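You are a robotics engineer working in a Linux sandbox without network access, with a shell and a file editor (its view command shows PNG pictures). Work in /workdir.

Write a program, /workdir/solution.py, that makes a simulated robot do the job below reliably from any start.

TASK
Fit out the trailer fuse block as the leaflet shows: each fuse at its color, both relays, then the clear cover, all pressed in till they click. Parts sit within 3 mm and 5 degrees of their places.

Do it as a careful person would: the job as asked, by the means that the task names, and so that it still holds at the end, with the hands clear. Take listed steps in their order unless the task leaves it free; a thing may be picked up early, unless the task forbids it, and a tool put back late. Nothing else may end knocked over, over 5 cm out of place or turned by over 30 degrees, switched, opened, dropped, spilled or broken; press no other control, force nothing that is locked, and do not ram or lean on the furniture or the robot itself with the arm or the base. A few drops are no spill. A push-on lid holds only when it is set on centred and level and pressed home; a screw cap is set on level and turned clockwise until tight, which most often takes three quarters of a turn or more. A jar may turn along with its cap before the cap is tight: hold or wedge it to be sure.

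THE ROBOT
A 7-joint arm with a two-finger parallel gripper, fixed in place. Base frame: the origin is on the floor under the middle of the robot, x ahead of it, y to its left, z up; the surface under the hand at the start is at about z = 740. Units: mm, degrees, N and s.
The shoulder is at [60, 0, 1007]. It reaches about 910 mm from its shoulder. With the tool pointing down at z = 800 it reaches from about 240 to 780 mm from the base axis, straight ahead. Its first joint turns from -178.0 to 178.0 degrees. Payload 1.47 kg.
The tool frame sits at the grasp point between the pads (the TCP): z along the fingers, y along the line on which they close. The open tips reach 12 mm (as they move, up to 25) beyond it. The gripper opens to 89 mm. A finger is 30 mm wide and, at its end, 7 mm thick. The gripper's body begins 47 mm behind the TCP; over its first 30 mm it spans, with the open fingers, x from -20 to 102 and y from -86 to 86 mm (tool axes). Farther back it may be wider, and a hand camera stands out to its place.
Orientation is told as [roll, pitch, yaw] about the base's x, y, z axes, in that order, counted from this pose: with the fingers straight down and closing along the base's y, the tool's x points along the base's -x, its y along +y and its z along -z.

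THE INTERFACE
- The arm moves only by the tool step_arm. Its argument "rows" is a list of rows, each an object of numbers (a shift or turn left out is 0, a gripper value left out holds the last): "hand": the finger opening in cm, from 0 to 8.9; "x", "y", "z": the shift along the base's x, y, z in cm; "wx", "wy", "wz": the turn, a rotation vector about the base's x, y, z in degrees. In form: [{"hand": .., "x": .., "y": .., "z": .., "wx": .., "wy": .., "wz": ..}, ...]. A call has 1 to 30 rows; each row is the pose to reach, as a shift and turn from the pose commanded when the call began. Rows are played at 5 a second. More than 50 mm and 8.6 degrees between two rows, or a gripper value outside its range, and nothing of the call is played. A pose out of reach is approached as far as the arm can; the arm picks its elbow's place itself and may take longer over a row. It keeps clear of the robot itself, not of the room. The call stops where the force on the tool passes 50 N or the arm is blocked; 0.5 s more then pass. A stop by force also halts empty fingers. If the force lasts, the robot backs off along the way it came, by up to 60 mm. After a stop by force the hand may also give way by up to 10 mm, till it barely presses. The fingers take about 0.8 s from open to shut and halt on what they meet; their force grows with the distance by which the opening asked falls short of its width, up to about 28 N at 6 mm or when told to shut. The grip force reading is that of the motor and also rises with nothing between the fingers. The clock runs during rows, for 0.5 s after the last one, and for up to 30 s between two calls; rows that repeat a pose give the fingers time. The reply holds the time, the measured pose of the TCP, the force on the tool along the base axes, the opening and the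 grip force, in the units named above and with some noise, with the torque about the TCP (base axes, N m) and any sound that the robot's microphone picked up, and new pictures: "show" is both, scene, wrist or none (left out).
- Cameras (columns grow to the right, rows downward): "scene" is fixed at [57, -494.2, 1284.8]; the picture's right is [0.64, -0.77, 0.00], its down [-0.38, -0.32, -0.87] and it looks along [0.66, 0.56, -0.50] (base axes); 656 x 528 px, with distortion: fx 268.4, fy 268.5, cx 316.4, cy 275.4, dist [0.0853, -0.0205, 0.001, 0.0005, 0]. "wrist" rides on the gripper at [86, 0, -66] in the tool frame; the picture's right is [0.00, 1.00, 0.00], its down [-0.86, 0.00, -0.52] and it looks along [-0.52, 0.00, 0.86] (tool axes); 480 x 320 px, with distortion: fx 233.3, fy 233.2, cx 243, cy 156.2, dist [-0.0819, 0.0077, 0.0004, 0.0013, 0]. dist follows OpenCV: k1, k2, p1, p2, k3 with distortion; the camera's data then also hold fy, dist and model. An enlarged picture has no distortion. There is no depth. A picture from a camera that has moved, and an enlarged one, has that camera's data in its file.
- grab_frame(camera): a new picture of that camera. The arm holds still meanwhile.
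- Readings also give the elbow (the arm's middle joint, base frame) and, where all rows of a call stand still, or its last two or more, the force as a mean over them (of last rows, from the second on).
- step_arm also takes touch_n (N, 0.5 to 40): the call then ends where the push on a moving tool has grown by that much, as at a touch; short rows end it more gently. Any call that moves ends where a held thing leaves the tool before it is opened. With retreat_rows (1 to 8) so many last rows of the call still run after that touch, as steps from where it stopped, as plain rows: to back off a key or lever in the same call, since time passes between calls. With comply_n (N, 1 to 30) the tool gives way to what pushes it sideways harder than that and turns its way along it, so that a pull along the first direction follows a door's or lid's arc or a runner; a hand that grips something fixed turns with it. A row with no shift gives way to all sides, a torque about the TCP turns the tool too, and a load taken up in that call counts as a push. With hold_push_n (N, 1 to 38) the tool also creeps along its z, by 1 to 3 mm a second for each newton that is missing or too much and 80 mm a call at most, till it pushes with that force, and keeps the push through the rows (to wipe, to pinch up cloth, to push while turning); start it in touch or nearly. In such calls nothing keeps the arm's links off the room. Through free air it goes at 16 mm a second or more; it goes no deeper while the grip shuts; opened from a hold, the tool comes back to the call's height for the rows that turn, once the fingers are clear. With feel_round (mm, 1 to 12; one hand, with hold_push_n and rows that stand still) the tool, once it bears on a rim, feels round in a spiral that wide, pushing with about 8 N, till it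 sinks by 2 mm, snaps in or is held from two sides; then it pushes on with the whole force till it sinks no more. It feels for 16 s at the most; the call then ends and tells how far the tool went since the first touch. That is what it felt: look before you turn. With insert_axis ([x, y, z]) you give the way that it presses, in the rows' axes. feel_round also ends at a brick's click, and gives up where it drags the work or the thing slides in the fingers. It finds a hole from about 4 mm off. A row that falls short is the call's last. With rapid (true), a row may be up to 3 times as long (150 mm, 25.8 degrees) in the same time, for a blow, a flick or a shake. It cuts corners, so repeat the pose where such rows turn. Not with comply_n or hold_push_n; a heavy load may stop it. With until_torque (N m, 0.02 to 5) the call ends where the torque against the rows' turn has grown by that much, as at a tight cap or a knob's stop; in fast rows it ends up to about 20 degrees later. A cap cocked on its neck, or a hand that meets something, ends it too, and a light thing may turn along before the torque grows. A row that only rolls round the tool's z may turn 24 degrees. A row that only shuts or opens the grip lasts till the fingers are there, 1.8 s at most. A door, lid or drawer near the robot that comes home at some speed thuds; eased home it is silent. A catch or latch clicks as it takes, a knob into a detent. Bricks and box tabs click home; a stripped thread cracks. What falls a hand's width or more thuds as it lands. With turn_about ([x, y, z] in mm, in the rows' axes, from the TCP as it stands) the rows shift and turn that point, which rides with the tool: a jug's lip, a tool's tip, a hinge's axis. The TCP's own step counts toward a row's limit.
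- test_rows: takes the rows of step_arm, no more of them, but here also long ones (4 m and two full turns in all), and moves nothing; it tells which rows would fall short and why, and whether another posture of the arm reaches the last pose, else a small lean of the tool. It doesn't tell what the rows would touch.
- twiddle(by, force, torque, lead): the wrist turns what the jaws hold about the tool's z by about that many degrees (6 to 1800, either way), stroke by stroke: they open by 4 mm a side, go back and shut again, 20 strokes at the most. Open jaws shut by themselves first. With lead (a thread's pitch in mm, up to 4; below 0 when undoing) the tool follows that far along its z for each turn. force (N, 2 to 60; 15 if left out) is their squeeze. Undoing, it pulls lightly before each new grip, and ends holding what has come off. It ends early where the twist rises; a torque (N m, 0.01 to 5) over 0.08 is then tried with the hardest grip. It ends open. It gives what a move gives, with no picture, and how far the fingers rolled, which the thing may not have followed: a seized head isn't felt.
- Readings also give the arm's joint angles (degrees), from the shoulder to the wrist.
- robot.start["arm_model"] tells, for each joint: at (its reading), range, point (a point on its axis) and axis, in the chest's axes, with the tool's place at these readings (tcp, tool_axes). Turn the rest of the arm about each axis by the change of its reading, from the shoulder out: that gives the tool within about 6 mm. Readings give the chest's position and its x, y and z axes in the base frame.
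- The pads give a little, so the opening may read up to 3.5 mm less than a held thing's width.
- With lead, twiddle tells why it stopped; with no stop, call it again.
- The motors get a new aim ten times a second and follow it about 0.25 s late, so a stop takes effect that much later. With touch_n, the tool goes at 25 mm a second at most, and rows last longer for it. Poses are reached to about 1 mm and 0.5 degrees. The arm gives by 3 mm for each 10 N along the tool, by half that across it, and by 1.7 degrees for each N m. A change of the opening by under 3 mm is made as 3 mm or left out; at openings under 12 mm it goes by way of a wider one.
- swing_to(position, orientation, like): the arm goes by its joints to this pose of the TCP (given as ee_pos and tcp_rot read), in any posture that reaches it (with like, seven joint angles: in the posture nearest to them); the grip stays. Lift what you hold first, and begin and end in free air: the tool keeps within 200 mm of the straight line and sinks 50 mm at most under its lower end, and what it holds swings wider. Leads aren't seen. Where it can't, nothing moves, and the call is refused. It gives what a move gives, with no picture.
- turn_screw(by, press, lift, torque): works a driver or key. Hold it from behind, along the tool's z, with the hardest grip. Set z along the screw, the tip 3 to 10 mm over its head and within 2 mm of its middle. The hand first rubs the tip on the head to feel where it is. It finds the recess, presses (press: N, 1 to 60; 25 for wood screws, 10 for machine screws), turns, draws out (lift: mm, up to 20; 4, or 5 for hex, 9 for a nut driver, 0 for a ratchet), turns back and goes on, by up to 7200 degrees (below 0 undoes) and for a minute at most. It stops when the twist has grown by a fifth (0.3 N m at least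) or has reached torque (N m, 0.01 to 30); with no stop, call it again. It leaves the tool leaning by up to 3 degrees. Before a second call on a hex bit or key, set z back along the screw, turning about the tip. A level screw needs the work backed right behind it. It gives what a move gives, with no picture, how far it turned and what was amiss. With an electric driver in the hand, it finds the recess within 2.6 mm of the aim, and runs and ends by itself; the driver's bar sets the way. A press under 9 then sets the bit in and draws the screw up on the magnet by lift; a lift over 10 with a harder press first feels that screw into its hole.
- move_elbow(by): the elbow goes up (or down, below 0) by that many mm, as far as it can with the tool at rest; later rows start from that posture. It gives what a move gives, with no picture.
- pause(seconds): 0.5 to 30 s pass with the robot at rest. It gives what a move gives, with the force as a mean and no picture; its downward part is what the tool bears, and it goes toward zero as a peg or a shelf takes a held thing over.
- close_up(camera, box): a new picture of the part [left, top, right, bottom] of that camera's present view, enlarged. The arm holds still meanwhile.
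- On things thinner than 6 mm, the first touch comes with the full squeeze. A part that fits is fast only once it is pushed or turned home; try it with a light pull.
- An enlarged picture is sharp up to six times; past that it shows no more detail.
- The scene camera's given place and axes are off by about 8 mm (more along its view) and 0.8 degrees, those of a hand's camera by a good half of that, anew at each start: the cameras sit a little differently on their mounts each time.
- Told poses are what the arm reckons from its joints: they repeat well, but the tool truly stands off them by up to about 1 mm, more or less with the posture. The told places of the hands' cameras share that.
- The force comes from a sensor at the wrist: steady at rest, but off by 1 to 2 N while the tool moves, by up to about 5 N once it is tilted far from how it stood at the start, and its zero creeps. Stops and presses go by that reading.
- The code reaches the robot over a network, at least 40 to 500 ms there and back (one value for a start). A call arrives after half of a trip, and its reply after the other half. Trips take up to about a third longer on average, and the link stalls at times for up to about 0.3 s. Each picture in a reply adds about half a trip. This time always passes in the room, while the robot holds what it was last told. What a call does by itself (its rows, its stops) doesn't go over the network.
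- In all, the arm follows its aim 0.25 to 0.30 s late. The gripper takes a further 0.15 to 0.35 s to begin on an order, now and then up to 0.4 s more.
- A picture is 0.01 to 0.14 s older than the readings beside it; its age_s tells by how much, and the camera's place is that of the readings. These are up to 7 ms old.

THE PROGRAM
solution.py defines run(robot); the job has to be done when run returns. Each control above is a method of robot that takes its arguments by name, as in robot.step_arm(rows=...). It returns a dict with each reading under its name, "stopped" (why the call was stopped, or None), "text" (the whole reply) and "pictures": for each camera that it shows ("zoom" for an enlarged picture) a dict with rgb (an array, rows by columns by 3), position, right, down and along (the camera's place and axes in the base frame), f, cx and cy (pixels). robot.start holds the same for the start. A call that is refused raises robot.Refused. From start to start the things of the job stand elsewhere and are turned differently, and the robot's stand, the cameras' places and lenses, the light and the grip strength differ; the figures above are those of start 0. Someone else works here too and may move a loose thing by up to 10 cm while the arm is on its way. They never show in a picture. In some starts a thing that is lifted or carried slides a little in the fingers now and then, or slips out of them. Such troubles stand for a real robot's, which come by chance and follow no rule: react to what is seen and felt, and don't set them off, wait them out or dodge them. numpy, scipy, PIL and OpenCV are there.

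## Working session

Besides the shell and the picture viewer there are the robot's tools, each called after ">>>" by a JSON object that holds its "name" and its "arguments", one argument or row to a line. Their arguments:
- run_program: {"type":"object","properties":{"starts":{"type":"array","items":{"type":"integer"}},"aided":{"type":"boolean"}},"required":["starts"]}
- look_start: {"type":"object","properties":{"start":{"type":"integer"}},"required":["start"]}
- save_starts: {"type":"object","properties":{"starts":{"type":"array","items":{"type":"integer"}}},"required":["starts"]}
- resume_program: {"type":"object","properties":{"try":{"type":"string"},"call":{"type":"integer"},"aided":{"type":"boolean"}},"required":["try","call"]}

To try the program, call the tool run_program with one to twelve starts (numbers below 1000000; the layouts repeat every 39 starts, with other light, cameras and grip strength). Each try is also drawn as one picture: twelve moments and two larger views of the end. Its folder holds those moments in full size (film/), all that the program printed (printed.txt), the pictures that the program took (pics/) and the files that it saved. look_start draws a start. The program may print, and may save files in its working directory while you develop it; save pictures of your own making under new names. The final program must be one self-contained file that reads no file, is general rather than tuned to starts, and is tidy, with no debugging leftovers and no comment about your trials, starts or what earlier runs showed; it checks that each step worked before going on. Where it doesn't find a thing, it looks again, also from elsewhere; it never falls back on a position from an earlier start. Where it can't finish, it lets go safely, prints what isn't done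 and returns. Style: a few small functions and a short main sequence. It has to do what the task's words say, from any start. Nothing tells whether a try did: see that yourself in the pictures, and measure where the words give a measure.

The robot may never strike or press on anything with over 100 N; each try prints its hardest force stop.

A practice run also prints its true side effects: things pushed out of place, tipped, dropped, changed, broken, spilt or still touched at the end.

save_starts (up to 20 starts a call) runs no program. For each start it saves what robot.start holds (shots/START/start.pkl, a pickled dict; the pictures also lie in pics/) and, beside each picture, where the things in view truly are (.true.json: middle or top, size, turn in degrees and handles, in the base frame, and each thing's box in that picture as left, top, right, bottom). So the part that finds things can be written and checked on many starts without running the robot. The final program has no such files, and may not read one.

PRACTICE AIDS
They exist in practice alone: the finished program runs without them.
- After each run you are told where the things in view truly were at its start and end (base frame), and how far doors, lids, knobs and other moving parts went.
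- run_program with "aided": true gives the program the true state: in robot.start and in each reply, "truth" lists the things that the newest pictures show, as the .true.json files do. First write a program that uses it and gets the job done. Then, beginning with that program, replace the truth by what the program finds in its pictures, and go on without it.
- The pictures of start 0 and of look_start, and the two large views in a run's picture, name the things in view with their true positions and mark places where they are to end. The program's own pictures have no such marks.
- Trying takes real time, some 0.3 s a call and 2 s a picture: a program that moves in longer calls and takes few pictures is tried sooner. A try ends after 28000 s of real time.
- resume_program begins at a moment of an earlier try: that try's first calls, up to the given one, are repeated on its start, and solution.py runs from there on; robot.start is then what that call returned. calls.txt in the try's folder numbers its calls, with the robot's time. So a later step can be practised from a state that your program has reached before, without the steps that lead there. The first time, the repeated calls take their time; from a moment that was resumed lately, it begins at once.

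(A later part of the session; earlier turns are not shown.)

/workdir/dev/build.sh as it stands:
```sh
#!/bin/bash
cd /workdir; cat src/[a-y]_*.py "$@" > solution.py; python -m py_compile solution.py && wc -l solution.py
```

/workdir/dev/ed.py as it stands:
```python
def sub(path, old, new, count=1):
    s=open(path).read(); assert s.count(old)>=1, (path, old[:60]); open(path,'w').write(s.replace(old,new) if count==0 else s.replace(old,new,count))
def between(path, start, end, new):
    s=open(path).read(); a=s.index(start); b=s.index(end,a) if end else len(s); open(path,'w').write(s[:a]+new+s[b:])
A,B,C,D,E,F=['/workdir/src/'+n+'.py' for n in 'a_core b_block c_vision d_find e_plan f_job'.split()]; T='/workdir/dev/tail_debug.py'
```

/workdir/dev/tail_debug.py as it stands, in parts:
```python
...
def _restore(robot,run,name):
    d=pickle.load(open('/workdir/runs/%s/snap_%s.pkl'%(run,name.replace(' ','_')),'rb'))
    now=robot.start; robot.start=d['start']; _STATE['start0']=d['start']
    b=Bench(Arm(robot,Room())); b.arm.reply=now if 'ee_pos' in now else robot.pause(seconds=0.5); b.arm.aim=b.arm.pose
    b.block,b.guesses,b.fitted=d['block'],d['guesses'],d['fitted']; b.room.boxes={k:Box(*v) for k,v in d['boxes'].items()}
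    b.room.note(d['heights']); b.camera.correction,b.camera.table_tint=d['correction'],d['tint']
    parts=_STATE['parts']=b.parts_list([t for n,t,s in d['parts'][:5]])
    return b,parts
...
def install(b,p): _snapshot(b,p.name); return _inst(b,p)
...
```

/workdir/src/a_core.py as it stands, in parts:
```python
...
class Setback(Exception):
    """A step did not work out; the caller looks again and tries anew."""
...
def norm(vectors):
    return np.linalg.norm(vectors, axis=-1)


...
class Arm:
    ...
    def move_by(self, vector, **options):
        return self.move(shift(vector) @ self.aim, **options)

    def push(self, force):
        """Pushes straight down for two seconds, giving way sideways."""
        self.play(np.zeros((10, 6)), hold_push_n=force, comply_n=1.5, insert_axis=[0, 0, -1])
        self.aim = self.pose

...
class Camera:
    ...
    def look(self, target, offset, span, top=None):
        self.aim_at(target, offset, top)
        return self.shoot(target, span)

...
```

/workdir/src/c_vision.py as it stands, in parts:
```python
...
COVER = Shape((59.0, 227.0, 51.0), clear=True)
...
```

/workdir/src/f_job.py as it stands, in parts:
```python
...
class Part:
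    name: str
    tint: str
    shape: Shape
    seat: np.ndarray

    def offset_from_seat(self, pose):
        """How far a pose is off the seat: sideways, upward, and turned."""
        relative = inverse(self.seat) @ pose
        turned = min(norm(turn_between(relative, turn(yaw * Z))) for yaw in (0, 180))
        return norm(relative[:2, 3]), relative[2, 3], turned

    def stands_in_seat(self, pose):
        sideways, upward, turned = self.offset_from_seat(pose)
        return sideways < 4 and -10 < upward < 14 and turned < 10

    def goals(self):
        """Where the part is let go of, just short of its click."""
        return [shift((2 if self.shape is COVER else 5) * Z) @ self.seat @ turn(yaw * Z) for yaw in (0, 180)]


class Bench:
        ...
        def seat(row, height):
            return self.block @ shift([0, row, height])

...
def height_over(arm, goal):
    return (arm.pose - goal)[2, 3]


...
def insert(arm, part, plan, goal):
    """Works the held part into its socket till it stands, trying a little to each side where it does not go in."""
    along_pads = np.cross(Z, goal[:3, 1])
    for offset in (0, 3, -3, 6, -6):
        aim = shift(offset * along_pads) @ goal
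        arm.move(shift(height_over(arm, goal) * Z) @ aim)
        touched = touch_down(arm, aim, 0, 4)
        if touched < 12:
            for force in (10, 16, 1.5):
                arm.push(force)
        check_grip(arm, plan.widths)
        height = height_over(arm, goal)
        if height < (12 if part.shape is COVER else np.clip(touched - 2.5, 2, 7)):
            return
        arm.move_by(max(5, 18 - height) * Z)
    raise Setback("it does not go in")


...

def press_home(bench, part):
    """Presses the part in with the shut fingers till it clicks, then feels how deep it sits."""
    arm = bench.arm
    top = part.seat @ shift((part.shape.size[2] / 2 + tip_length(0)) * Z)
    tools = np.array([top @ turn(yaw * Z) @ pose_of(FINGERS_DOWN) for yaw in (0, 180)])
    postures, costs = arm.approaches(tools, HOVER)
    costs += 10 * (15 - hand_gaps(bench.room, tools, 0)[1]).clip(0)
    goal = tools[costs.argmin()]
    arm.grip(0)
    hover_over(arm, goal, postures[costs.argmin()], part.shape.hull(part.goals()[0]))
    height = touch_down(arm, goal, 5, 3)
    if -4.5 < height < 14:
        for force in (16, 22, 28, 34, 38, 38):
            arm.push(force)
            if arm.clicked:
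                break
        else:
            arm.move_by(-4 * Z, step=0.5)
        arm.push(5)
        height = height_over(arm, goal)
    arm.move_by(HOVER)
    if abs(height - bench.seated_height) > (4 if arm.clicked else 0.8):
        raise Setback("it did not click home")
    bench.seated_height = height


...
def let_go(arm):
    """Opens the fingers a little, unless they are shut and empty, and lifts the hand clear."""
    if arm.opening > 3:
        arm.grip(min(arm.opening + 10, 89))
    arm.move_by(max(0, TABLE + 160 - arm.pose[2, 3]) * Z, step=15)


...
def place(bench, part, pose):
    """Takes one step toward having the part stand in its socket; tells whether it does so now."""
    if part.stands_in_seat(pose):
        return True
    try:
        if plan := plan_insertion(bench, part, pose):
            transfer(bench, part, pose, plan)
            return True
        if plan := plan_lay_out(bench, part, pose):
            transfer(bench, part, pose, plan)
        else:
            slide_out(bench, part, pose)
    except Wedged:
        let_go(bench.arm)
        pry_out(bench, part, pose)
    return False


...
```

```bash
cd /workdir; for r in runs/048_start*; do echo -n "$r snaps: $(grep -c 'heard: snap' $r/log.txt); "; done; echo; echo ---65; grep -n -B2 -A2 -i "passed\|force stop\|stopped.* N" runs/048_start65/log.txt | cut -c1-260 | head -30; echo ---77; awk '/SNAP cover/{f=1} f' runs/048_start77/log.txt | grep -v "swing" | cut -c1-220 | head -32
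```

```text
runs/048_start57 snaps: 8; runs/048_start64 snaps: 8; runs/048_start65 snaps: 8; runs/048_start66 snaps: 8; runs/048_start68 snaps: 8; runs/048_start69 snaps: 8; runs/048_start72 snaps: 8; runs/048_start73 snaps: 8; runs/048_start74 snaps: 8; runs/048_start75 snaps: 8; runs/048_start76 snaps: 8; runs/048_start77 snaps: 8; 
---65
71-    . 79 step_  126.9 [392.9, 127.9, 819.9] [-0.5, 66.1, 132.3] F [0.3, -3.4, 2.0] w 40.9 [60, 14, -5, 146, -70, 71, 159] 
72-    . 80 step_ {'touch_n': 6} 129.8 [393.0, 128.4, 774.7] [-0.5, 66.1, 132.3] F [0.0, -3.3, 2.1] w 40.9 [60, 23, -5, 144, -72, 68, 165] 
73:    . 81 step_ {'touch_n': 3} 132.8 [393.2, 128.8, 763.4] [-0.4, 66.1, 132.4] F [0.1, -3.1, 2.4] w 40.9 [59, 25, -5, 142, -72, 67, 167] ['stopped in row 10: the force on the tool changed by as much as was asked; the commanded pose now lies on the r']
74-touch_down P([392.7, 128.4, 764.7] r[122, -53, 79]) 4.18 3 -> -1.35 [pic 17 call 81 cpu 0.0]
75-    . 82 step_  134.1 [393.2, 128.4, 764.3] [-0.5, 66.1, 132.3] F [-0.1, -3.3, 2.0] w 40.9 [59, 25, -5, 143, -72, 67, 167] 
--
85-    . 91 step_  149.9 [528.8, -17.7, 872.4] [0.2, -23.6, 89.9] F [-0.2, 0.1, -0.5] w 28.8 [0, 11, -12, 121, 30, 58, 59] 
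86-    . 92 step_ {'touch_n': 7} 153.0 [528.6, -17.3, 827.5] [0.2, -23.6, 89.9] F [-0.2, -0.2, -0.1] w 28.8 [-4, 16, -7, 123, 33, 52, 56] 
87:    . 93 step_ {'touch_n': 4} 155.1 [529.4, -17.4, 821.8] [0.1, -23.7, 89.9] F [0.2, 0.2, -0.4] w 28.8 [-4, 16, -7, 123, 33, 51, 56] ['stopped in row 7: the force on the tool changed by as much as was asked; the commanded pose now lies on the ro']
88-touch_down P([528.9, -17.8, 817.4] r[-114, 114, 24]) 0 4 -> 4.44 [pic 17 call 93 cpu 0.0]
89-    . 94 step_ {'hold_push_n': 10, 'comply_n': 1.5, 'insert_axis': [0, 0, -1]} 158.0 [529.9, -18.5, 817.4] [0.4, -25.2, 89.8] F [-1.2, -0.5, 9.8] w 28.8 [-5, 18, -7, 122, 35, 52, 54] 
--
99-    . 103 swing  176.2 [528.6, 2.9, 881.8] [0.0, 0.1, -179.7] F [0.0, 0.0, 0.2] w 0.0 [1, 6, -1, 125, 0, 49, 0] 
100-    . 104 step_ {'touch_n': 6} 179.1 [528.7, 2.3, 836.6] [0.0, 0.1, -179.9] F [0.2, -0.2, 0.1] w 0.0 [1, 10, -1, 127, 0, 42, 0] 
101:    . 105 step_ {'touch_n': 3} 181.5 [529.3, 2.0, 829.2] [0.0, 0.1, -179.9] F [-0.3, -0.1, 0.6] w 0.0 [1, 12, -1, 128, 0, 41, 0] ['stopped in row 8: the force on the tool changed by as much as was asked; the commanded pose now lies on the ro']
102-touch_down P([528.9, 2.2, 827.1] r[180, 0, 0]) 5 3 -> 2.10 [pic 17 call 105 cpu 0.0]
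103-    . 106 step_ {'hold_push_n': 16, 'comply_n': 1.5, 'insert_axis': [0, 0, -1]} 184.4 [529.7, 2.0, 826.6] [0.0, 0.2, -179.9] F [-0.9, -0.2, 15.6] w 0.0 [1, 12, -1, 128, 0, 40, 0] ['heard: snap']
--
129-    . 130 step_  222.8 [444.6, 192.4, 822.2] [0.0, 58.0, 178.2] F [-0.6, -3.1, 1.2] w 40.9 [82, 32, -26, 158, 51, -51, 16] 
130-    . 131 step_ {'touch_n': 6} 225.7 [444.6, 191.8, 776.6] [-0.1, 58.0, 178.2] F [-0.6, -2.9, 1.3] w 40.9 [78, 43, -22, 155, 47, -55, 25] 
131:    . 132 step_ {'touch_n': 3} 228.8 [444.6, 192.2, 764.9] [0.0, 58.0, 178.2] F [-0.8, -2.5, 1.7] w 40.9 [77, 46, -21, 154, 46, -56, 27] ['stopped in row 11: the force on the tool changed by as much as was asked; the commanded pose now lies on the r']
132-touch_down P([444.7, 192.1, 766.9] r[157, -2, 87]) 4.29 3 -> -1.97 [pic 22 call 132 cpu 0.0]
133-    . 133 step_  230.2 [444.7, 192.2, 766.3] [0.0, 58.0, 178.2] F [-0.3, -2.7, 1.1] w 40.9 [77, 45, -21, 154, 46, -56, 27] 
--
144-    . 143 step_  247.8 [528.8, -44.3, 872.7] [0.0, -32.0, 89.9] F [-0.2, -0.1, -0.7] w 28.8 [-13, 14, -6, 117, 36, 64, 51] 
145-    . 144 step_ {'touch_n': 7} 250.8 [528.6, -44.5, 828.0] [0.0, -32.0, 89.9] F [-0.3, 0.0, -0.7] w 28.8 [-13, 19, -5, 119, 38, 59, 47] 
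146:    . 145 step_ {'touch_n': 4} 253.2 [529.4, -44.8, 820.7] [-0.1, -32.0, 89.9] F [1.0, -0.2, -2.5] w 28.8 [-13, 20, -5, 119, 38, 58, 47] ['stopped in row 8: the force on the tool changed by as much as was asked; the commanded pose now lies on the ro']
147-touch_down P([528.9, -44.4, 817.8] r[-109, 109, 31]) 0 4 -> 2.88 [pic 22 call 145 cpu 0.0]
148-    . 146 step_ {'hold_push_n': 10, 'comply_n': 1.5, 'insert_axis': [0, 0, -1]} 256.1 [530.5, -46.2, 816.9] [0.3, -33.9, 89.9] F [-0.8, -0.2, 9.3] w 28.8 [-14, 22, -5, 117, 39, 60, 45] 
--
---77
SNAP cover time 824.7
    . 510 step_  829.9 [590.8, -466.5, 1041.3] [-0.2, 22.3, 138.6] F [-0.1, 0.3, 0.0] w 0.0 [-41, 30, -1, 72, 1, 56, 0] 
    . 514 step_  832.8 [645.6, -399.8, 975.8] [25.1, 22.9, 148.9] F [0.0, 0.2, 0.1] w 0.0 [-32, 34, 7, 77, -38, 54, 28] 
    . 518 step_  838.0 [532.2, -529.4, 975.2] [-25.4, 22.9, 128.1] F [-0.2, 0.0, -0.3] w 0.0 [-51, 34, -6, 78, 38, 54, -28] 
fit_cover -> (P([664.0, -529.3, 765.5] r[0, 0, 124]), 0.49) [pic 67 call 519 cpu 3.4]
inspect cover [662.7, -528.9, 765.5] 1 -> P([664.0, -529.3, 765.5] r[0, 0, 124]) [pic 67 call 519 cpu 3.8]
plan_transfer -> None [pic 67 call 519 cpu 0.1]
plan_transfer -> T(grasp [-0.0, -0.4, -6.5] z[0.0, -0.03, -1.0] w59 o71 goal P([529.2, -139.8, 792.0] r[0, 0, -180]) q[-47, 0, 1, 140, 2, 42, 42] q[-18, 11, 1, 120, 2, 49, 71]) [pic 67 call 519 cpu 2.1]
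plan_transfer -> T(grasp [-2.6, -0.4, -5.8] z[-0.41, -0.03, -0.91] w59 o87 goal P([339.4, -290.0, 765.5] r[0, 0, 0]) q[-39, 61, -2, 52, -4, 42, -72] q[-38, 12, 1, 124, -18, 64, 63]) [pic 67 call 519 cpu 1.4]
plan_transfer -> T(grasp [0.0, 0.4, -6.5] z[-0.0, 0.03, -1.0] w59 o71 goal P([529.2, -139.8, 792.0] r[0, 0, 0]) q[-47, 0, 1, 140, 2, 42, 42] q[-18, 11, 1, 120, 2, 49, 71]) [pic 67 call 519 cpu 2.1]
plan_lay_out cover P([664.0, -529.3, 765.5] r[0, 0, 124]) -> T(grasp [-2.6, -0.4, -5.8] z[-0.41, -0.03, -0.91] w59 o87 goal P([339.4, -290.0, 765.5] r[0, 0, 0]) q[-39, 61, -2, 52, -4, 42, -72] q[-38, 12, 1, 124, -18, 64,
    . 524 step_  855.3 [659.5, -523.7, 837.3] [24.0, 1.7, -144.8] F [0.0, -0.2, -0.2] w 86.5 [-39, 62, -2, 52, -4, 43, -72] 
    . 525 step_  856.3 [659.6, -523.7, 837.3] [24.0, 1.7, -144.8] F [-0.2, -0.2, -0.2] w 86.5 [-39, 62, -2, 52, -4, 43, -72] 
    . 526 step_ {'touch_n': 6} 859.0 [659.1, -523.1, 792.4] [24.0, 1.7, -144.8] F [-0.1, -0.2, -0.3] w 86.5 [-39, 66, -2, 53, -4, 38, -72] 
    . 527 step_ {'touch_n': 3} 861.3 [659.5, -523.3, 785.2] [24.3, 1.6, -144.8] F [-0.4, 0.8, 0.7] w 86.5 [-39, 66, -2, 53, -4, 37, -72] ['stopped in row 8: the force on the tool changed by as much as was asked; the comm
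touch_down P([659.4, -523.3, 782.6] r[150, 47, 12]) 0 3 -> 2.63 [pic 67 call 527 cpu 0.0]
    . 528 step_  863.7 [664.1, -528.0, 806.3] [26.8, 1.4, -144.1] F [-1.4, 0.2, 17.3] w 27.7 [-39, 64, -3, 54, -5, 36, -72] 
pick_up !! the fingers stand 28 mm apart
    . 529 step_  865.5 [663.6, -526.9, 803.7] [26.2, 1.8, -144.6] F [-1.2, 1.6, 15.6] w 39.5 [-39, 65, -3, 53, -4, 36, -72] 
    . 530 step_  867.8 [659.5, -523.6, 880.9] [24.1, 1.9, -144.7] F [-0.3, 0.0, -0.4] w 37.5 [-39, 59, -2, 50, -4, 47, -73] 
    . 532 step_  871.1 [592.0, -467.0, 1040.4] [0.0, 22.2, 138.7] F [-0.1, 0.1, -0.2] w 37.5 [-40, 30, -2, 71, 1, 56, 0] 
    . 535 step_  873.4 [579.9, -505.1, 1050.7] [0.0, 22.3, 136.0] F [-0.3, 0.0, -0.2] w 37.5 [-43, 35, -3, 62, 2, 60, -1] 
    . 539 step_  876.4 [637.3, -437.4, 976.0] [25.6, 22.7, 146.6] F [-0.1, 0.3, -0.1] w 37.5 [-32, 38, 3, 72, -36, 55, 25] 
    . 543 step_  880.6 [517.3, -562.9, 975.2] [-25.2, 22.8, 125.7] F [-0.1, 0.0, -0.2] w 37.5 [-54, 38, -5, 71, 37, 56, -26] 
fit_cover -> (P([649.7, -568.0, 765.5] r[0, 0, 127]), 0.49) [pic 72 call 544 cpu 3.4]
inspect cover [664.0, -529.3, 765.5] 1 -> P([649.7, -568.0, 765.5] r[0, 0, 127]) [pic 72 call 544 cpu 3.9]
plan_transfer -> None [pic 72 call 544 cpu 0.1]
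plan_transfer -> T(grasp [0.0, 0.4, -6.5] z[-0.0, 0.03, -1.0] w59 o71 goal P([529.2, -139.8, 792.0] r[0, 0, 0]) q[-50, -2, 1, 142, 2, 41, 40] q[-18, 11, 1, 120, 2, 49, 71]) [pic 72 call 544 cpu 2.0]
plan_transfer -> T(grasp [-1.7, -2.0, -3.8] z[-0.4, -0.17, -0.9] w59 o87 goal P([319.4, -290.1, 765.5] r[0, 0, -180]) q[-45, 66, -1, 44, 11, 45, 90] q[-55, -4, -4, 147, 41, 41, -4]) [pic 72 call 544 cpu 1.2]
plan_transfer -> T(grasp [-0.0, -0.4, -6.5] z[0.0, -0.03, -1.0] w59 o71 goal P([529.2, -139.8, 792.0] r[0, 0, -180]) q[-50, -2, 1, 142, 2, 41, 40] q[-18, 11, 1, 120, 2, 49, 71]) [pic 72 call 544 cpu 2.0]
plan_lay_out cover P([649.7, -568.0, 765.5] r[0, 0, 127]) -> T(grasp [-1.7, -2.0, -3.8] z[-0.4, -0.17, -0.9] w59 o87 goal P([319.4, -290.1, 765.5] r[0, 0, -180]) q[-45, 66, -1, 44, 11, 45, 90] q[-55, -4, -4, 147, 41, 41,
    . 549 step_  897.6 [642.9, -563.0, 839.1] [-24.2, -9.1, 41.1] F [-0.4, 0.2, 0.0] w 86.0 [-45, 67, 0, 43, 10, 46, 90] 
```

```bash
cd /workdir && echo ---68; grep -B22 -A6 "press_home !!" runs/048_start68/log.txt | grep -v swing | cut -c1-200; echo ---75; grep -B24 -A12 "press_home !!" runs/048_start75/log.txt | grep -v swing | cut -c1-200
```

```text
---68
    . 231 step_ {'touch_n': 4} 397.8 [530.0, -266.8, 817.6] [-0.4, -24.1, 90.1] F [0.0, -0.2, 0.8] w 28.8 [-40, 34, 4, 95, 19, 67, 44] 
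touch_down P([529.8, -266.4, 817.4] r[-114, 114, 24]) 0 4 -> 0.21 [pic 38 call 231 cpu 0.0]
    . 232 step_ {'hold_push_n': 10, 'comply_n': 1.5, 'insert_axis': [0, 0, -1]} 400.6 [531.0, -267.4, 814.9] [0.0, -24.7, 89.9] F [-0.8, 1.0, 9.6] w 28.8 [-40, 35, 4, 94, 19, 68, 44] 
    . 233 step_ {'hold_push_n': 16, 'comply_n': 1.5, 'insert_axis': [0, 0, -1]} 403.3 [531.1, -267.5, 814.9] [0.0, -24.8, 89.9] F [-0.6, 1.1, 15.7] w 28.8 [-40, 35, 4, 93, 19, 68, 44] 
    . 234 step_ {'hold_push_n': 1.5, 'comply_n': 1.5, 'insert_axis': [0, 0, -1]} 406.1 [529.9, -267.5, 815.1] [0.5, -24.9, 89.6] F [1.2, -2.4, 1.7] w 28.8 [-40, 35, 4, 93, 19, 68, 44] 
insert yellow fuse T(grasp [0.0, 10.1, -2.2] z[0.0, -0.41, -0.91] w29 o41 goal P([529.9, -246.1, 797.0] r[0, 0, -180]) q[-93, 57, 39, 85, 3, 104, -142] q[-41, 30, 5, 92, 17, 74, 46]) P([529.8, -266.4,
    . 235 step_  408.0 [529.7, -265.9, 814.4] [0.9, -25.1, 89.5] F [-0.2, 0.2, 1.0] w 40.7 [-40, 36, 4, 93, 18, 69, 44] 
    . 236 step_  409.9 [529.5, -267.1, 869.4] [0.6, -25.0, 89.6] F [0.1, -0.2, -0.1] w 40.7 [-40, 31, 3, 91, 18, 75, 46] 
    . 237 step_  412.3 [529.5, -267.0, 869.3] [0.6, -25.0, 89.6] F [0.0, -0.1, -0.1] w 0.0 [-40, 31, 3, 91, 18, 75, 46] 
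    . 239 step_ {'touch_n': 6} 417.4 [530.2, -246.0, 836.8] [0.0, -0.3, -179.9] F [-0.1, -0.2, 0.2] w 0.0 [-27, 21, 0, 112, 0, 47, -28] 
    . 240 step_ {'touch_n': 3} 418.9 [530.4, -246.6, 834.8] [0.0, -0.3, -179.9] F [0.0, 0.0, 0.5] w 0.0 [-27, 21, 0, 112, 0, 47, -28] ['stopped in row 4: the force on the tool changed by as much as wa
touch_down P([529.9, -246.1, 827.1] r[180, 0, 0]) 5 3 -> 7.70 [pic 38 call 240 cpu 0.0]
    . 241 step_ {'hold_push_n': 16, 'comply_n': 1.5, 'insert_axis': [0, 0, -1]} 421.6 [531.8, -252.2, 833.3] [1.1, 0.0, 180.0] F [-1.2, -0.9, 16.6] w 0.0 [-27, 22, -1, 112, -1, 46, -27] 
    . 242 step_ {'hold_push_n': 22, 'comply_n': 1.5, 'insert_axis': [0, 0, -1]} 424.4 [531.9, -252.2, 833.2] [1.9, -0.2, 179.8] F [0.0, -0.1, 21.9] w 0.0 [-26, 21, -1, 112, -2, 45, -26] 
    . 243 step_ {'hold_push_n': 28, 'comply_n': 1.5, 'insert_axis': [0, 0, -1]} 427.1 [531.5, -252.9, 833.1] [2.3, 0.0, 179.6] F [0.1, -0.5, 26.8] w 0.0 [-26, 21, -1, 113, -2, 45, -26] 
    . 244 step_ {'hold_push_n': 34, 'comply_n': 1.5, 'insert_axis': [0, 0, -1]} 429.9 [531.7, -253.3, 832.8] [3.5, -0.2, 179.6] F [-0.8, -0.4, 33.8] w 0.0 [-25, 21, -2, 113, -4, 44, -24] 
    . 245 step_ {'hold_push_n': 38, 'comply_n': 1.5, 'insert_axis': [0, 0, -1]} 432.7 [531.9, -253.3, 832.1] [4.5, -0.2, 179.8] F [-1.3, 0.4, 37.8] w 0.0 [-25, 21, -2, 114, -5, 44, -23] 
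    . 246 step_ {'hold_push_n': 38, 'comply_n': 1.5, 'insert_axis': [0, 0, -1]} 435.5 [531.9, -253.4, 831.9] [5.5, -0.2, 179.9] F [-1.5, 0.7, 37.9] w 0.0 [-24, 21, -3, 114, -6, 43, -22] 
    . 247 step_  438.0 [531.9, -253.8, 831.7] [5.7, -0.1, 179.7] F [-3.6, 0.5, 44.1] w 0.0 [-24, 21, -3, 114, -6, 43, -22] 
    . 248 step_ {'hold_push_n': 5, 'comply_n': 1.5, 'insert_axis': [0, 0, -1]} 440.9 [522.7, -251.0, 825.7] [5.1, -2.3, -179.9] F [-1.0, -1.2, 5.1] w 0.0 [-24, 21, -3, 114, -6, 44, -22] 
    . 249 step_  442.3 [522.5, -248.7, 878.2] [5.0, -2.4, -179.8] F [-0.1, -0.1, 0.0] w 0.0 [-24, 16, -3, 112, -6, 52, -23] 
press_home !! it did not click home
    . 250 step_  443.6 [522.5, -249.4, 900.4] [5.0, -2.4, -179.8] F [-0.1, -0.3, -0.1] w 0.0 [-24, 14, -3, 110, -6, 55, -23] 
    . 252 step_  446.3 [472.5, -218.3, 1007.2] [-0.2, 16.2, 152.4] F [-0.2, -0.1, -0.1] w 0.0 [-24, -13, -4, 130, -1, 48, 0] 
    . 257 step_  451.3 [480.1, -128.4, 918.3] [29.0, 23.2, 165.1] F [-0.8, -0.6, -0.1] w 0.0 [-6, -10, 0, 143, -53, 42, 54] 
---75
    . 527 step_ {'hold_push_n': 10, 'comply_n': 1.5, 'insert_axis': [0, 0, -1]} 954.3 [580.6, -243.0, 821.6] [0.1, -52.4, 90.0] F [2.1, -2.9, 9.5] w 30.0 [-42, 60, 3, 58, 36, 99, 44] 
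    . 528 step_ {'hold_push_n': 16, 'comply_n': 1.5, 'insert_axis': [0, 0, -1]} 957.0 [580.9, -243.8, 821.4] [0.4, -53.2, 90.0] F [0.4, -1.9, 16.0] w 30.0 [-42, 62, 3, 56, 36, 101, 44] 
    . 529 step_ {'hold_push_n': 1.5, 'comply_n': 1.5, 'insert_axis': [0, 0, -1]} 959.9 [579.1, -242.9, 821.9] [2.8, -51.8, 87.2] F [1.3, -1.5, 0.9] w 30.0 [-42, 60, 2, 58, 35, 99, 45] 
insert relay 2 T(grasp [0.0, -1.9, 0.5] z[0.0, -0.79, -0.62] w30 o42 goal P([580.3, -224.1, 799.9] r[0, 0, -180]) q[-55, 17, 7, 144, -16, -19, 5] q[-42, 56, 3, 58, 36, 103, 46]) P([580.3, -241.7, 815.
    . 530 step_  962.1 [579.1, -243.1, 821.4] [2.8, -51.8, 87.2] F [1.3, -1.3, 0.2] w 42.0 [-42, 60, 2, 58, 35, 99, 45] 
    . 531 step_  963.8 [578.9, -242.9, 876.4] [2.8, -51.8, 87.2] F [1.3, -1.1, 0.4] w 42.0 [-42, 56, 3, 57, 36, 104, 48] 
    . 532 step_  966.2 [578.8, -242.9, 876.0] [2.8, -51.8, 87.2] F [1.4, -1.4, 0.2] w 0.0 [-42, 56, 3, 57, 36, 104, 48] 
    . 538 step_ {'touch_n': 6} 976.2 [580.3, -223.8, 843.2] [0.0, -0.2, 179.9] F [-0.5, 0.0, 1.7] w 0.0 [-24, 26, 1, 103, -1, 51, -23] 
    . 539 step_ {'touch_n': 3} 977.5 [580.3, -223.8, 843.2] [0.0, -0.3, 179.9] F [-0.9, 0.0, 1.3] w 0.0 [-24, 26, 1, 103, -1, 51, -23] ['stopped in row 3: the force on the tool changed by as much as w
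touch_down P([580.3, -224.1, 832.7] r[180, 0, 0]) 5 3 -> 10.50 [pic 75 call 539 cpu 0.0]
    . 540 step_ {'hold_push_n': 16, 'comply_n': 1.5, 'insert_axis': [0, 0, -1]} 980.3 [581.7, -224.5, 843.1] [0.0, -0.1, 179.9] F [-2.4, 0.1, 16.1] w 0.0 [-24, 27, 1, 102, -1, 51, -23] 
    . 541 step_ {'hold_push_n': 22, 'comply_n': 1.5, 'insert_axis': [0, 0, -1]} 983.1 [581.7, -224.4, 843.1] [0.2, -0.1, 179.9] F [-1.0, 0.1, 21.7] w 0.0 [-24, 26, 1, 103, -1, 51, -23] 
    . 542 step_ {'hold_push_n': 28, 'comply_n': 1.5, 'insert_axis': [0, 0, -1]} 985.9 [581.7, -224.4, 843.1] [0.3, 0.0, 179.9] F [-2.4, 0.8, 28.7] w 0.0 [-24, 26, 1, 103, -1, 51, -23] 
    . 543 step_ {'hold_push_n': 34, 'comply_n': 1.5, 'insert_axis': [0, 0, -1]} 988.6 [581.7, -224.3, 843.1] [0.5, -0.1, 179.9] F [-2.7, 0.5, 35.3] w 0.0 [-24, 27, 1, 103, -1, 51, -22] 
    . 544 step_ {'hold_push_n': 38, 'comply_n': 1.5, 'insert_axis': [0, 0, -1]} 991.4 [581.7, -224.3, 843.0] [0.5, 0.0, 179.9] F [-2.4, 0.3, 39.1] w 0.0 [-24, 26, 1, 103, -1, 51, -22] 
    . 545 step_ {'hold_push_n': 38, 'comply_n': 1.5, 'insert_axis': [0, 0, -1]} 994.2 [581.7, -224.3, 843.0] [0.4, -0.1, 179.9] F [-1.8, 0.1, 37.1] w 0.0 [-24, 27, 1, 102, -1, 51, -22] 
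    . 546 step_  996.7 [581.7, -224.3, 843.0] [0.4, -0.1, 179.9] F [-5.1, 1.6, 44.2] w 0.0 [-24, 27, 1, 102, -1, 51, -22] 
    . 547 step_ {'hold_push_n': 5, 'comply_n': 1.5, 'insert_axis': [0, 0, -1]} 999.5 [575.8, -222.3, 843.1] [-0.2, -0.8, 179.8] F [0.4, -1.0, 5.9] w 0.0 [-24, 26, 1, 103, -1, 52, -23] 
    . 548 step_  1000.9 [574.6, -221.1, 895.3] [-0.4, -1.3, 179.8] F [-0.8, 0.0, 0.4] w 0.0 [-24, 22, 1, 100, 0, 59, -23] 
press_home !! it did not click home
    . 549 step_  1002.1 [574.4, -221.4, 899.3] [-0.4, -1.3, 179.8] F [-0.7, -0.2, 0.5] w 0.0 [-24, 22, 1, 100, 0, 60, -23] 
    . 551 step_  1005.1 [519.8, -198.9, 1006.7] [-0.1, 16.1, 156.5] F [-1.4, -0.6, 0.7] w 0.0 [-22, -7, -1, 123, 0, 48, 0] 
    . 556 step_  1011.0 [517.7, -104.7, 918.1] [29.1, 23.0, 169.5] F [-2.0, -0.6, 1.1] w 0.0 [-4, -4, 2, 137, -52, 42, 53] 
    . 561 step_  1018.0 [454.4, -254.8, 918.0] [-29.1, 23.4, 144.8] F [-1.3, -1.8, 1.0] w 0.0 [-32, -4, -11, 137, 52, 41, -53] 
fit_part -> (P([576.2, -219.6, 805.4] r[0, 0, 0]), 0.76) [pic 79 call 562 cpu 2.5]
inspect relay 2 [578.8, -225.4, 765.0] 1 -> P([576.2, -219.6, 805.4] r[0, 0, 0]) [pic 79 call 562 cpu 3.0]
```

```bash
cd /workdir && cat > dev/press_stats.py <<'EOF'
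import re,glob,sys,numpy as np,collections
rows=[]
for f in sorted(sum((glob.glob('runs/%s_*/log.txt'%r) for r in sys.argv[1:]),[])):
    L=open(f).read().split('\n'); seated=0; part=None
    for i,l in enumerate(L):
        if l.startswith('SNAP'): part=l[5:].split(' time')[0]
        m=re.match(r'touch_down P\((\[.*?\]) r\[.*?\]\) 5 3 -> (\S+)',l)
        if not m: continue
        goal=np.array(eval(m.group(1))); seq=[]; j=i+1; res=None
        while j<len(L) and L[j].startswith('    .'):
            k=re.search(r"'hold_push_n': ([\d.]+).*?\} [\d.]+ (\[.*?\]) ",L[j])
            if k:
                p=np.array(eval(k.group(2))); seq.append((float(k.group(1)),p[2]-goal[2]-seated,np.hypot(*(p-goal)[:2]),'snap' in L[j],re.search(r'passed (\d+)|(\d+) N',L[j]) is not None))
            j+=1
        if not L[j].startswith('press_home'): continue
        ok='!!' not in L[j]
        rows.append((f.split('/')[1],part,float(m.group(2))-seated,seq,ok))
        if ok and seq: seated+=seq[-1][1]
for kind in ('fuse','relay','cover'):
    R=[r for r in rows if kind in r[1] and r[4]]
    print(kind,len(R),'first touch',np.percentile([r[2] for r in R],[0,5,50,95,100]).round(1))
    for F in (16,22,28,34,38):
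        v=np.array([s[1:3] for r in R for s in r[3] if s[0]==F and not s[3]])
        n=sum(1 for r in R for s in r[3] if s[0]==F and s[3])
        if len(v): print('  ',F,'snaps',n,'no snap',len(v),'h',np.percentile(v[:,0],[0,50,95,100]).round(1),'drift',np.percentile(v[:,1],[50,95,100]).round(1))
        else: print('  ',F,'snaps',n)
    print('   final',np.percentile([r[3][-1][1] for r in R if r[3]],[0,5,50,95,100]).round(1))
for r in rows:
    if not r[4] or not any(s[3] for s in r[3]) or any(s[1]>5.5 or s[2]>3.5 for s in r[3] if s[0]>10): print(r[0],r[1],round(r[2],1),r[4],[(int(s[0]),round(float(s[1]),1),round(float(s[2]),1),'S'*s[3]) for s in r[3]])
EOF
python dev/press_stats.py 045 046 047 048; grep -n "65 N\|6[0-9] N" runs/048_start65/log.txt runs/048_start65/calls.txt | cut -c1-300 | head; grep -A8 "press_home !!" runs/048_start68/log.txt | grep -v "^    \." | cut -c1-200;  grep -v "^    \." runs/048_start68/log.txt | grep -A12 "press_home !!" | cut -c1-160
```

```text
fuse 199 first touch [-0.8  1.2  4.4  5.1  6. ]
   16 snaps 39 no snap 160 h [-1.1  4.   4.6  4.9] drift [0.6 1.2 1.4]
   22 snaps 66 no snap 82 h [2.7 3.9 4.2 4.6] drift [0.4 1.  1.1]
   28 snaps 71 no snap 11 h [2.9 3.3 3.6 3.8] drift [0.6 1.2 1.2]
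   34 snaps 11
   38 snaps 0
   final [-1.2 -0.5 -0.1  0.4  1.3]
relay 78 first touch [4.  4.3 4.9 5.5 7.9]
   16 snaps 0 no snap 78 h [3.4 4.4 5.  5.2] drift [0.8 1.5 2. ]
   22 snaps 12 no snap 66 h [1.3 4.  4.7 4.9] drift [0.8 1.4 1.9]
   28 snaps 30 no snap 36 h [2.9 3.8 4.4 4.4] drift [0.8 1.8 2.1]
   34 snaps 27 no snap 9 h [3.5 3.7 3.8 3.8] drift [0.8 1.4 1.6]
   38 snaps 9
   final [-0.6 -0.3  0.   0.3  0.5]
cover 39 first touch [-0.6 -0.3  0.2  1.2  1.3]
   16 snaps 2 no snap 37 h [-0.8 -0.1  0.6  0.8] drift [0.5 1.  1.4]
   22 snaps 16 no snap 1 h [0.2 0.2 0.2 0.2] drift [0.9 0.9 0.9]
   28 snaps 1
   34 snaps 0
   38 snaps 0
   final [-0.7 -0.5 -0.2  0.   0.1]
045_start2 cover 0.2 True [(16, -0.1, 0.1, ''), (5, 0.0, 0.7, '')]
045_start4 cover -0.1 True [(16, -0.5, 0.5, ''), (5, -0.3, 0.6, '')]
046_start44 orange fuse 1.2 True [(16, -0.1, 0.4, ''), (5, 0.0, 0.2, '')]
046_start45 green fuse -0.8 True [(16, -1.1, 0.8, ''), (5, -1.0, 0.1, '')]
046_start45 yellow fuse 0.7 True [(16, -0.2, 1.2, ''), (5, 0.2, 0.7, '')]
046_start50 cover 0.1 True [(16, -0.1, 0.2, ''), (5, 0.0, 0.5, '')]
046_start51 cover 0.2 True [(16, -0.1, 0.6, ''), (5, 0.0, 1.0, '')]
046_start53 cover 0.0 True [(16, -0.3, 0.4, ''), (5, -0.3, 1.2, '')]
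046_start55 yellow fuse 1.4 True [(16, 0.2, 0.5, ''), (5, 0.3, 0.1, '')]
046_start58 cover -0.2 True [(16, -0.6, 0.3, ''), (5, -0.4, 0.4, '')]
046_start62 cover -0.3 True [(16, -0.6, 0.3, ''), (5, -0.4, 0.2, '')]
047_start42 green fuse 0.2 True [(16, -0.1, 0.4, ''), (5, 0.2, 0.7, '')]
047_start42 cover 0.1 True [(16, -0.2, 0.3, ''), (5, -0.2, 1.0, '')]
047_start47 cover -0.6 True [(16, -0.8, 0.3, ''), (5, -0.7, 0.6, '')]
047_start61 green fuse -0.4 True [(16, -0.6, 0.1, ''), (5, -0.6, 1.3, '')]
047_start61 cover 0.0 True [(16, -0.3, 0.2, ''), (5, 0.0, 0.8, '')]
047_start78 green fuse -0.3 True [(16, -0.5, 0.3, ''), (5, -0.1, 1.0, '')]
047_start78 cover 0.0 True [(16, -0.4, 0.1, ''), (5, -0.2, 0.6, '')]
048_start57 cover 0.1 True [(16, -0.2, 0.2, ''), (5, -0.1, 0.5, '')]
048_start64 cover -0.4 True [(16, -0.7, 0.7, ''), (5, -0.5, 0.7, '')]
048_start66 cover -0.1 True [(16, -0.4, 0.2, ''), (5, -0.1, 0.8, '')]
048_start68 yellow fuse 7.7 False [(16, 6.2, 6.4, ''), (22, 6.1, 6.4, ''), (28, 6.0, 7.0, ''), (34, 5.7, 7.4, ''), (38, 5.0, 7.5, ''), (38, 4.8, 7.6, ''), (5, -1.4, 8.7, '')]
048_start68 cover -0.1 True [(16, -0.4, 0.4, ''), (5, -0.2, 0.7, '')]
048_start69 cover 0.0 True [(16, -0.3, 0.1, ''), (5, -0.2, 0.4, '')]
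048_start72 cover -0.3 True [(16, -0.6, 0.5, ''), (5, -0.4, 0.6, '')]
048_start73 green fuse -0.2 True [(16, -0.4, 1.2, ''), (5, -0.3, 0.6, '')]
048_start73 cover 0.2 True [(16, -0.1, 0.2, ''), (5, 0.1, 0.3, '')]
048_start74 red fuse 1.2 True [(16, 0.0, 0.3, ''), (5, 0.2, 0.8, '')]
048_start75 relay 2 10.8 False [(16, 10.7, 1.5, ''), (22, 10.7, 1.4, ''), (28, 10.7, 1.4, ''), (34, 10.7, 1.4, ''), (38, 10.6, 1.4, ''), (38, 10.6, 1.4, ''), (5, 10.7, 4.8, '')]
048_start75 cover -0.3 True [(16, -0.6, 0.5, ''), (5, -0.2, 1.3, '')]
048_start76 green fuse -0.6 True [(16, -1.0, 0.7, ''), (5, -0.9, 0.2, '')]
048_start76 yellow fuse 1.2 True [(16, -0.2, 0.7, ''), (5, -0.1, 0.5, '')]
048_start76 red fuse 1.2 True [(16, -0.2, 0.9, ''), (5, -0.1, 0.5, '')]
048_start76 cover -0.2 True [(16, -0.5, 0.3, ''), (5, -0.3, 0.3, '')]
runs/048_start65/log.txt:465:    . 421 step_ {'hold_push_n': 34, 'comply_n': 1.5, 'insert_axis': [0, 0, -1]} 798.4 [530.6, -131.9, 832.1] [0.0, -0.2, -179.9] F [0.3, -0.2, -0.2] w 0.0 [-15, 14, 0, 123, 0, 43, -16] ['heard: snap', 'stopped in row 4: the force on the tool passed its limit at 65 N (the
press_home !! it did not click home
press_home !! it did not click home
fit_part -> (P([529.6, -246.6, 798.0] r[0, 0, 0]), 0.99) [pic 42 call 263 cpu 1.9]
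inspect yellow fuse [529.8, -247.0, 765.0] 1 -> P([529.6, -246.6, 798.0] r[0, 0, 0]) [pic 42 call 263 cpu 2.4]
touch_down P([529.9, -246.1, 827.1] r[180, 0, 0]) 5 3 -> 6.00 [pic 42 call 268 cpu 0.0]
press_home yellow fuse -> None [pic 42 call 272 cpu 0.0]
install yellow fuse -> True [pic 42 call 272 cpu 14.5]
SNAP red fuse time 479.0
fit_part -> (P([340.0, 33.6, 744.5] r[78, -54, -54]), 0.87) [pic 46 call 291 cpu 1.8]
inspect red fuse [343.9, 34.3, 755.0] 1 -> P([340.0, 33.6, 744.5] r[78, -54, -54]) [pic 46 call 291 cpu 2.6]
plan_transfer -> None [pic 46 call 291 cpu 0.1]
plan_transfer -> T(grasp [-0.0, 10.1, -2.2] z[-0.0, -0.41, -0.91] w29 o41 goal P([530.0, -270.1, 797.0] r[0, 0, -180]) q[-85, 54, 39, 91, 11, 96, -138] q[-43, 3
plan_transfer -> T(grasp [0.0, -1.7, 0.3] z[-0.0, -1.0, 0.03] w29 o41 goal P([399.9, -230.1, 744.4] r[90, 0, 0]) q[7, -20, 0, 163, -1, 39, -13] q[-33, 2, -1, 14
plan_transfer -> T(grasp [-0.0, 10.1, -2.2] z[-0.0, -0.41, -0.91] w29 o41 goal P([530.0, -270.1, 797.0] r[0, 0, -180]) q[-85, 54, 39, 91, 11, 96, -138] q[-43, 3
```

```bash
cd /workdir && cp -r src dev/src_bak_048 && python - <<'EOF'
import sys; sys.path.insert(0,'/workdir/dev')
from ed import *
sub(F,'''def press_home(bench, part):
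''','''def bear_down(arm, goal, highest):
    """Pushes ever harder till there is a click, but not on a part that stays too high or gives way sideways."""
    for force in (16, 22, 28, 34, 38, 38):
        arm.push(force)
        if arm.clicked or height_over(arm, goal) > highest or norm((arm.pose - goal)[:2, 3]) > 4:
            return
    arm.move_by(-4 * Z, step=0.5)


def press_home(bench, part):
''')
sub(F,'''        for force in (16, 22, 28, 34, 38, 38):
            arm.push(force)
            if arm.clicked:
                break
        else:
            arm.move_by(-4 * Z, step=0.5)
        arm.push(5)
''','''        bear_down(arm, goal, bench.seated_height + 8)
        arm.push(5)
''')
sub(F,'''        raise Setback("it did not click home")
''','''        part.vain_presses += 1
        raise Setback("it did not click home")
''')
sub(F,'''    seat: np.ndarray

''','''    seat: np.ndarray
    vain_presses: int = 0

''')
sub(F,'''    if part.stands_in_seat(pose):
        return True
    try:
''','''    if part.stands_in_seat(pose) and part.vain_presses < 2:
        return True
    part.vain_presses = 0
    try:
''')
sub(F,'''    along_pads = np.cross(Z, goal[:3, 1])
''','''    along_pads, clear = np.cross(Z, goal[:3, 1]), 46 if part.shape is COVER else 18
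''')
sub(F,'''        arm.move_by(max(5, 18 - height) * Z)
''','''        arm.move_by(max(5, clear - height) * Z)
''')
EOF
cat > dev/exp7.py <<'EOF'

# resume just before a press that failed: param = run, part name
def _experiment(robot):
    run,name=open('/workdir/dev/param.txt').read().strip().split(';')
    b,parts=_restore(robot,run,name)
    part=[p for p in parts if p.name==name][0]
    b.guesses[part.tint].insert(0,part.seat[:3,3].copy())
    try: press_home(b,part); print('pressed at once')
    except Setback as e:
        print('first press',e); let_go(b.arm); print(install(b,part))
    b.camera.look(b.block[:3,3]+40*Z,330*Z,500)
EOF
sed -n '233,239p' runs/048_start68/calls.txt | cut -c1-150; sed -n '528,534p' runs/048_start75/calls.txt | cut -c1-150; echo "048_start68;yellow fuse" > dev/param.txt; dev/build.sh dev/tail_debug.py dev/exp7.py
```

```text
233 403.3 s step_arm
234 406.1 s step_arm
235 408.0 s step_arm
236 409.9 s step_arm
237 412.3 s step_arm
238 414.7 s swing_to
239 417.4 s step_arm
528 957.0 s step_arm
529 959.9 s step_arm
530 962.1 s step_arm
531 963.8 s step_arm
532 966.2 s step_arm
533 968.3 s swing_to
534 969.7 s swing_to
1533 solution.py
```

>>> {"name": "resume_program", "arguments": {
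  "try": "048_start68",
  "call": 237,
  "aided": true
}}

```text
start 68: the program ran to its end; ended at 431 s after 10 calls; force stops 2, the hardest at 50 N; side effects: none; picture: runs/049_start68/film.png
truly, at the start (base frame, mm): red fuse middle [346.0, 37.0, 744.0], turned 20.0 degrees; yellow fuse middle [530.0, -2.0, 744.0], turned -165.0 degrees; green fuse middle [636.0, -34.0, 765.0], turned -79.0 degrees; orange fuse middle [339.0, -133.0, 744.0], turned 127.0 degrees; blue fuse middle [444.0, -132.0, 744.0], turned -144.0 degrees; relay middle [538.0, -492.0, 752.0], turned 143.0 degrees; relay middle [418.0, -466.0, 752.0], turned 19.0 degrees; fuse block cover middle [681.0, -465.0, 765.0], turned -90.0 degrees; purple fuse middle [630.0, 0.0, 765.0], turned -79.0 degrees; fuse holder middle [633.0, -17.0, 750.0], turned -79.0 degrees
truly, at the end (base frame, mm): red fuse middle [346.0, 37.0, 744.0], turned 20.0 degrees; yellow fuse middle [530.0, -246.0, 786.0], turned -90.0 degrees; green fuse middle [530.0, -198.0, 786.0], turned -90.0 degrees; orange fuse middle [339.0, -133.0, 744.0], turned 127.0 degrees; blue fuse middle [530.0, -222.0, 786.0], turned -90.0 degrees; relay middle [538.0, -492.0, 752.0], turned 143.0 degrees; relay middle [418.0, -466.0, 752.0], turned 19.0 degrees; fuse block cover middle [681.0, -465.0, 765.0], turned -90.0 degrees; purple fuse middle [630.0, 0.0, 765.0], turned -79.0 degrees; fuse holder middle [633.0, -17.0, 750.0], turned -79.0 degrees; relay holder middle [520.0, -573.0, 750.0], turned -84.0 degrees; leaflet middle [858.0, -293.0, 873.0], turned -80.0 degrees
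pressed at once
```

```bash
cd /workdir && cut -c1-220 runs/049_start68/log.txt | head -14; echo "048_start75;relay 2" > dev/param.txt
```

```text
    . 1 step_  413.9 [529.6, -266.9, 869.6] [0.6, -25.0, 89.6] F [0.0, -0.1, -0.1] w 0.0 [-40, 31, 3, 91, 18, 75, 46] 
    . 2 swing  416.3 [530.0, -246.0, 882.5] [-0.2, 0.1, -179.8] F [0.0, -0.1, -0.2] w 0.0 [-28, 17, 0, 110, 0, 53, -28] 
    . 3 step_ {'touch_n': 6} 419.1 [530.3, -246.3, 837.3] [-0.3, 0.0, -179.9] F [-0.2, -0.1, 0.3] w 0.0 [-28, 21, 0, 112, 0, 47, -28] 
    . 4 step_ {'touch_n': 3} 420.5 [530.3, -246.3, 834.8] [-0.3, 0.0, -179.9] F [-0.1, 0.1, 0.1] w 0.0 [-28, 21, 0, 113, 0, 46, -28] ['stopped in row 4: the force on the tool changed by as much as was asked; the commande
touch_down P([529.9, -246.1, 827.1] r[180, 0, 0]) 5 3 -> 7.70 [pic 0 call 4 cpu 0.0]
    . 5 step_ {'hold_push_n': 16, 'comply_n': 1.5, 'insert_axis': [0, 0, -1]} 423.2 [533.9, -246.6, 826.7] [-0.3, 0.2, -179.8] F [0.1, 2.2, 15.3] w 0.0 [-27, 22, 0, 112, 1, 46, -28] ['heard: snap']
    . 6 step_ {'hold_push_n': 5, 'comply_n': 1.5, 'insert_axis': [0, 0, -1]} 426.0 [533.6, -246.3, 826.7] [-0.4, 0.0, -179.8] F [0.6, 0.7, 6.6] w 0.0 [-27, 22, 0, 112, 1, 46, -28] 
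    . 7 step_  427.4 [530.9, -246.3, 877.5] [-0.5, -0.3, -179.8] F [0.0, -0.2, -0.1] w 0.0 [-27, 18, 0, 110, 0, 53, -28] 
press_home yellow fuse -> None [pic 0 call 7 cpu 0.0]
    . 8 swing  429.1 [474.5, -257.6, 1022.1] [-0.2, 16.0, 148.1] F [-0.1, -0.1, -0.1] w 0.0 [-28, -10, -4, 123, -1, 50, 0] 
    . 9 step_  430.3 [475.1, -256.7, 1022.3] [-0.1, 16.0, 148.2] F [0.1, -0.2, 0.0] w 0.0 [-28, -10, -4, 123, -1, 50, 1] 
```

>>> {"name": "resume_program", "arguments": {
  "try": "048_start75",
  "call": 532,
  "aided": true
}}

```text
start 75: the program ran to its end; ended at 1184 s after 121 calls; force stops 0; side effects: none; picture: runs/050_start75/film.png
truly, at the start (base frame, mm): red fuse middle [655.0, 251.0, 765.0], turned -96.0 degrees; yellow fuse middle [389.0, 78.0, 744.0], turned -3.0 degrees; green fuse middle [393.0, 9.0, 744.0], turned 56.0 degrees; orange fuse middle [517.0, 62.0, 744.0], turned 85.0 degrees; blue fuse middle [636.0, 77.0, 765.0], turned -96.0 degrees; relay middle [468.0, -308.0, 752.0], turned -99.0 degrees; relay middle [461.0, -375.0, 752.0], turned -38.0 degrees; fuse block cover middle [570.0, -557.0, 765.0], turned -160.0 degrees; purple fuse middle [647.0, 181.0, 765.0], turned -96.0 degrees; fuse holder middle [645.0, 164.0, 750.0], turned -96.0 degrees
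truly, at the end (base frame, mm): red fuse middle [580.0, -120.0, 785.0], turned -90.0 degrees; yellow fuse middle [580.0, -96.0, 786.0], turned -90.0 degrees; green fuse middle [580.0, -48.0, 786.0], turned 90.0 degrees; orange fuse middle [580.0, -144.0, 785.0], turned -90.0 degrees; blue fuse middle [580.0, -72.0, 785.0], turned -90.0 degrees; relay middle [580.0, -182.0, 789.0], turned -90.0 degrees; relay middle [580.0, -225.0, 789.0], turned 90.0 degrees; fuse block cover middle [570.0, -557.0, 765.0], turned -160.0 degrees; leaflet middle [829.0, -34.0, 873.0], turned -95.0 degrees; relay holder middle [555.0, -380.0, 750.0], turned -90.0 degrees; fuse holder middle [645.0, 164.0, 750.0], turned -96.0 degrees; purple fuse middle [647.0, 181.0, 765.0], turned -96.0 degrees
first press it did not click home
relay 2: it does not go in
True
```

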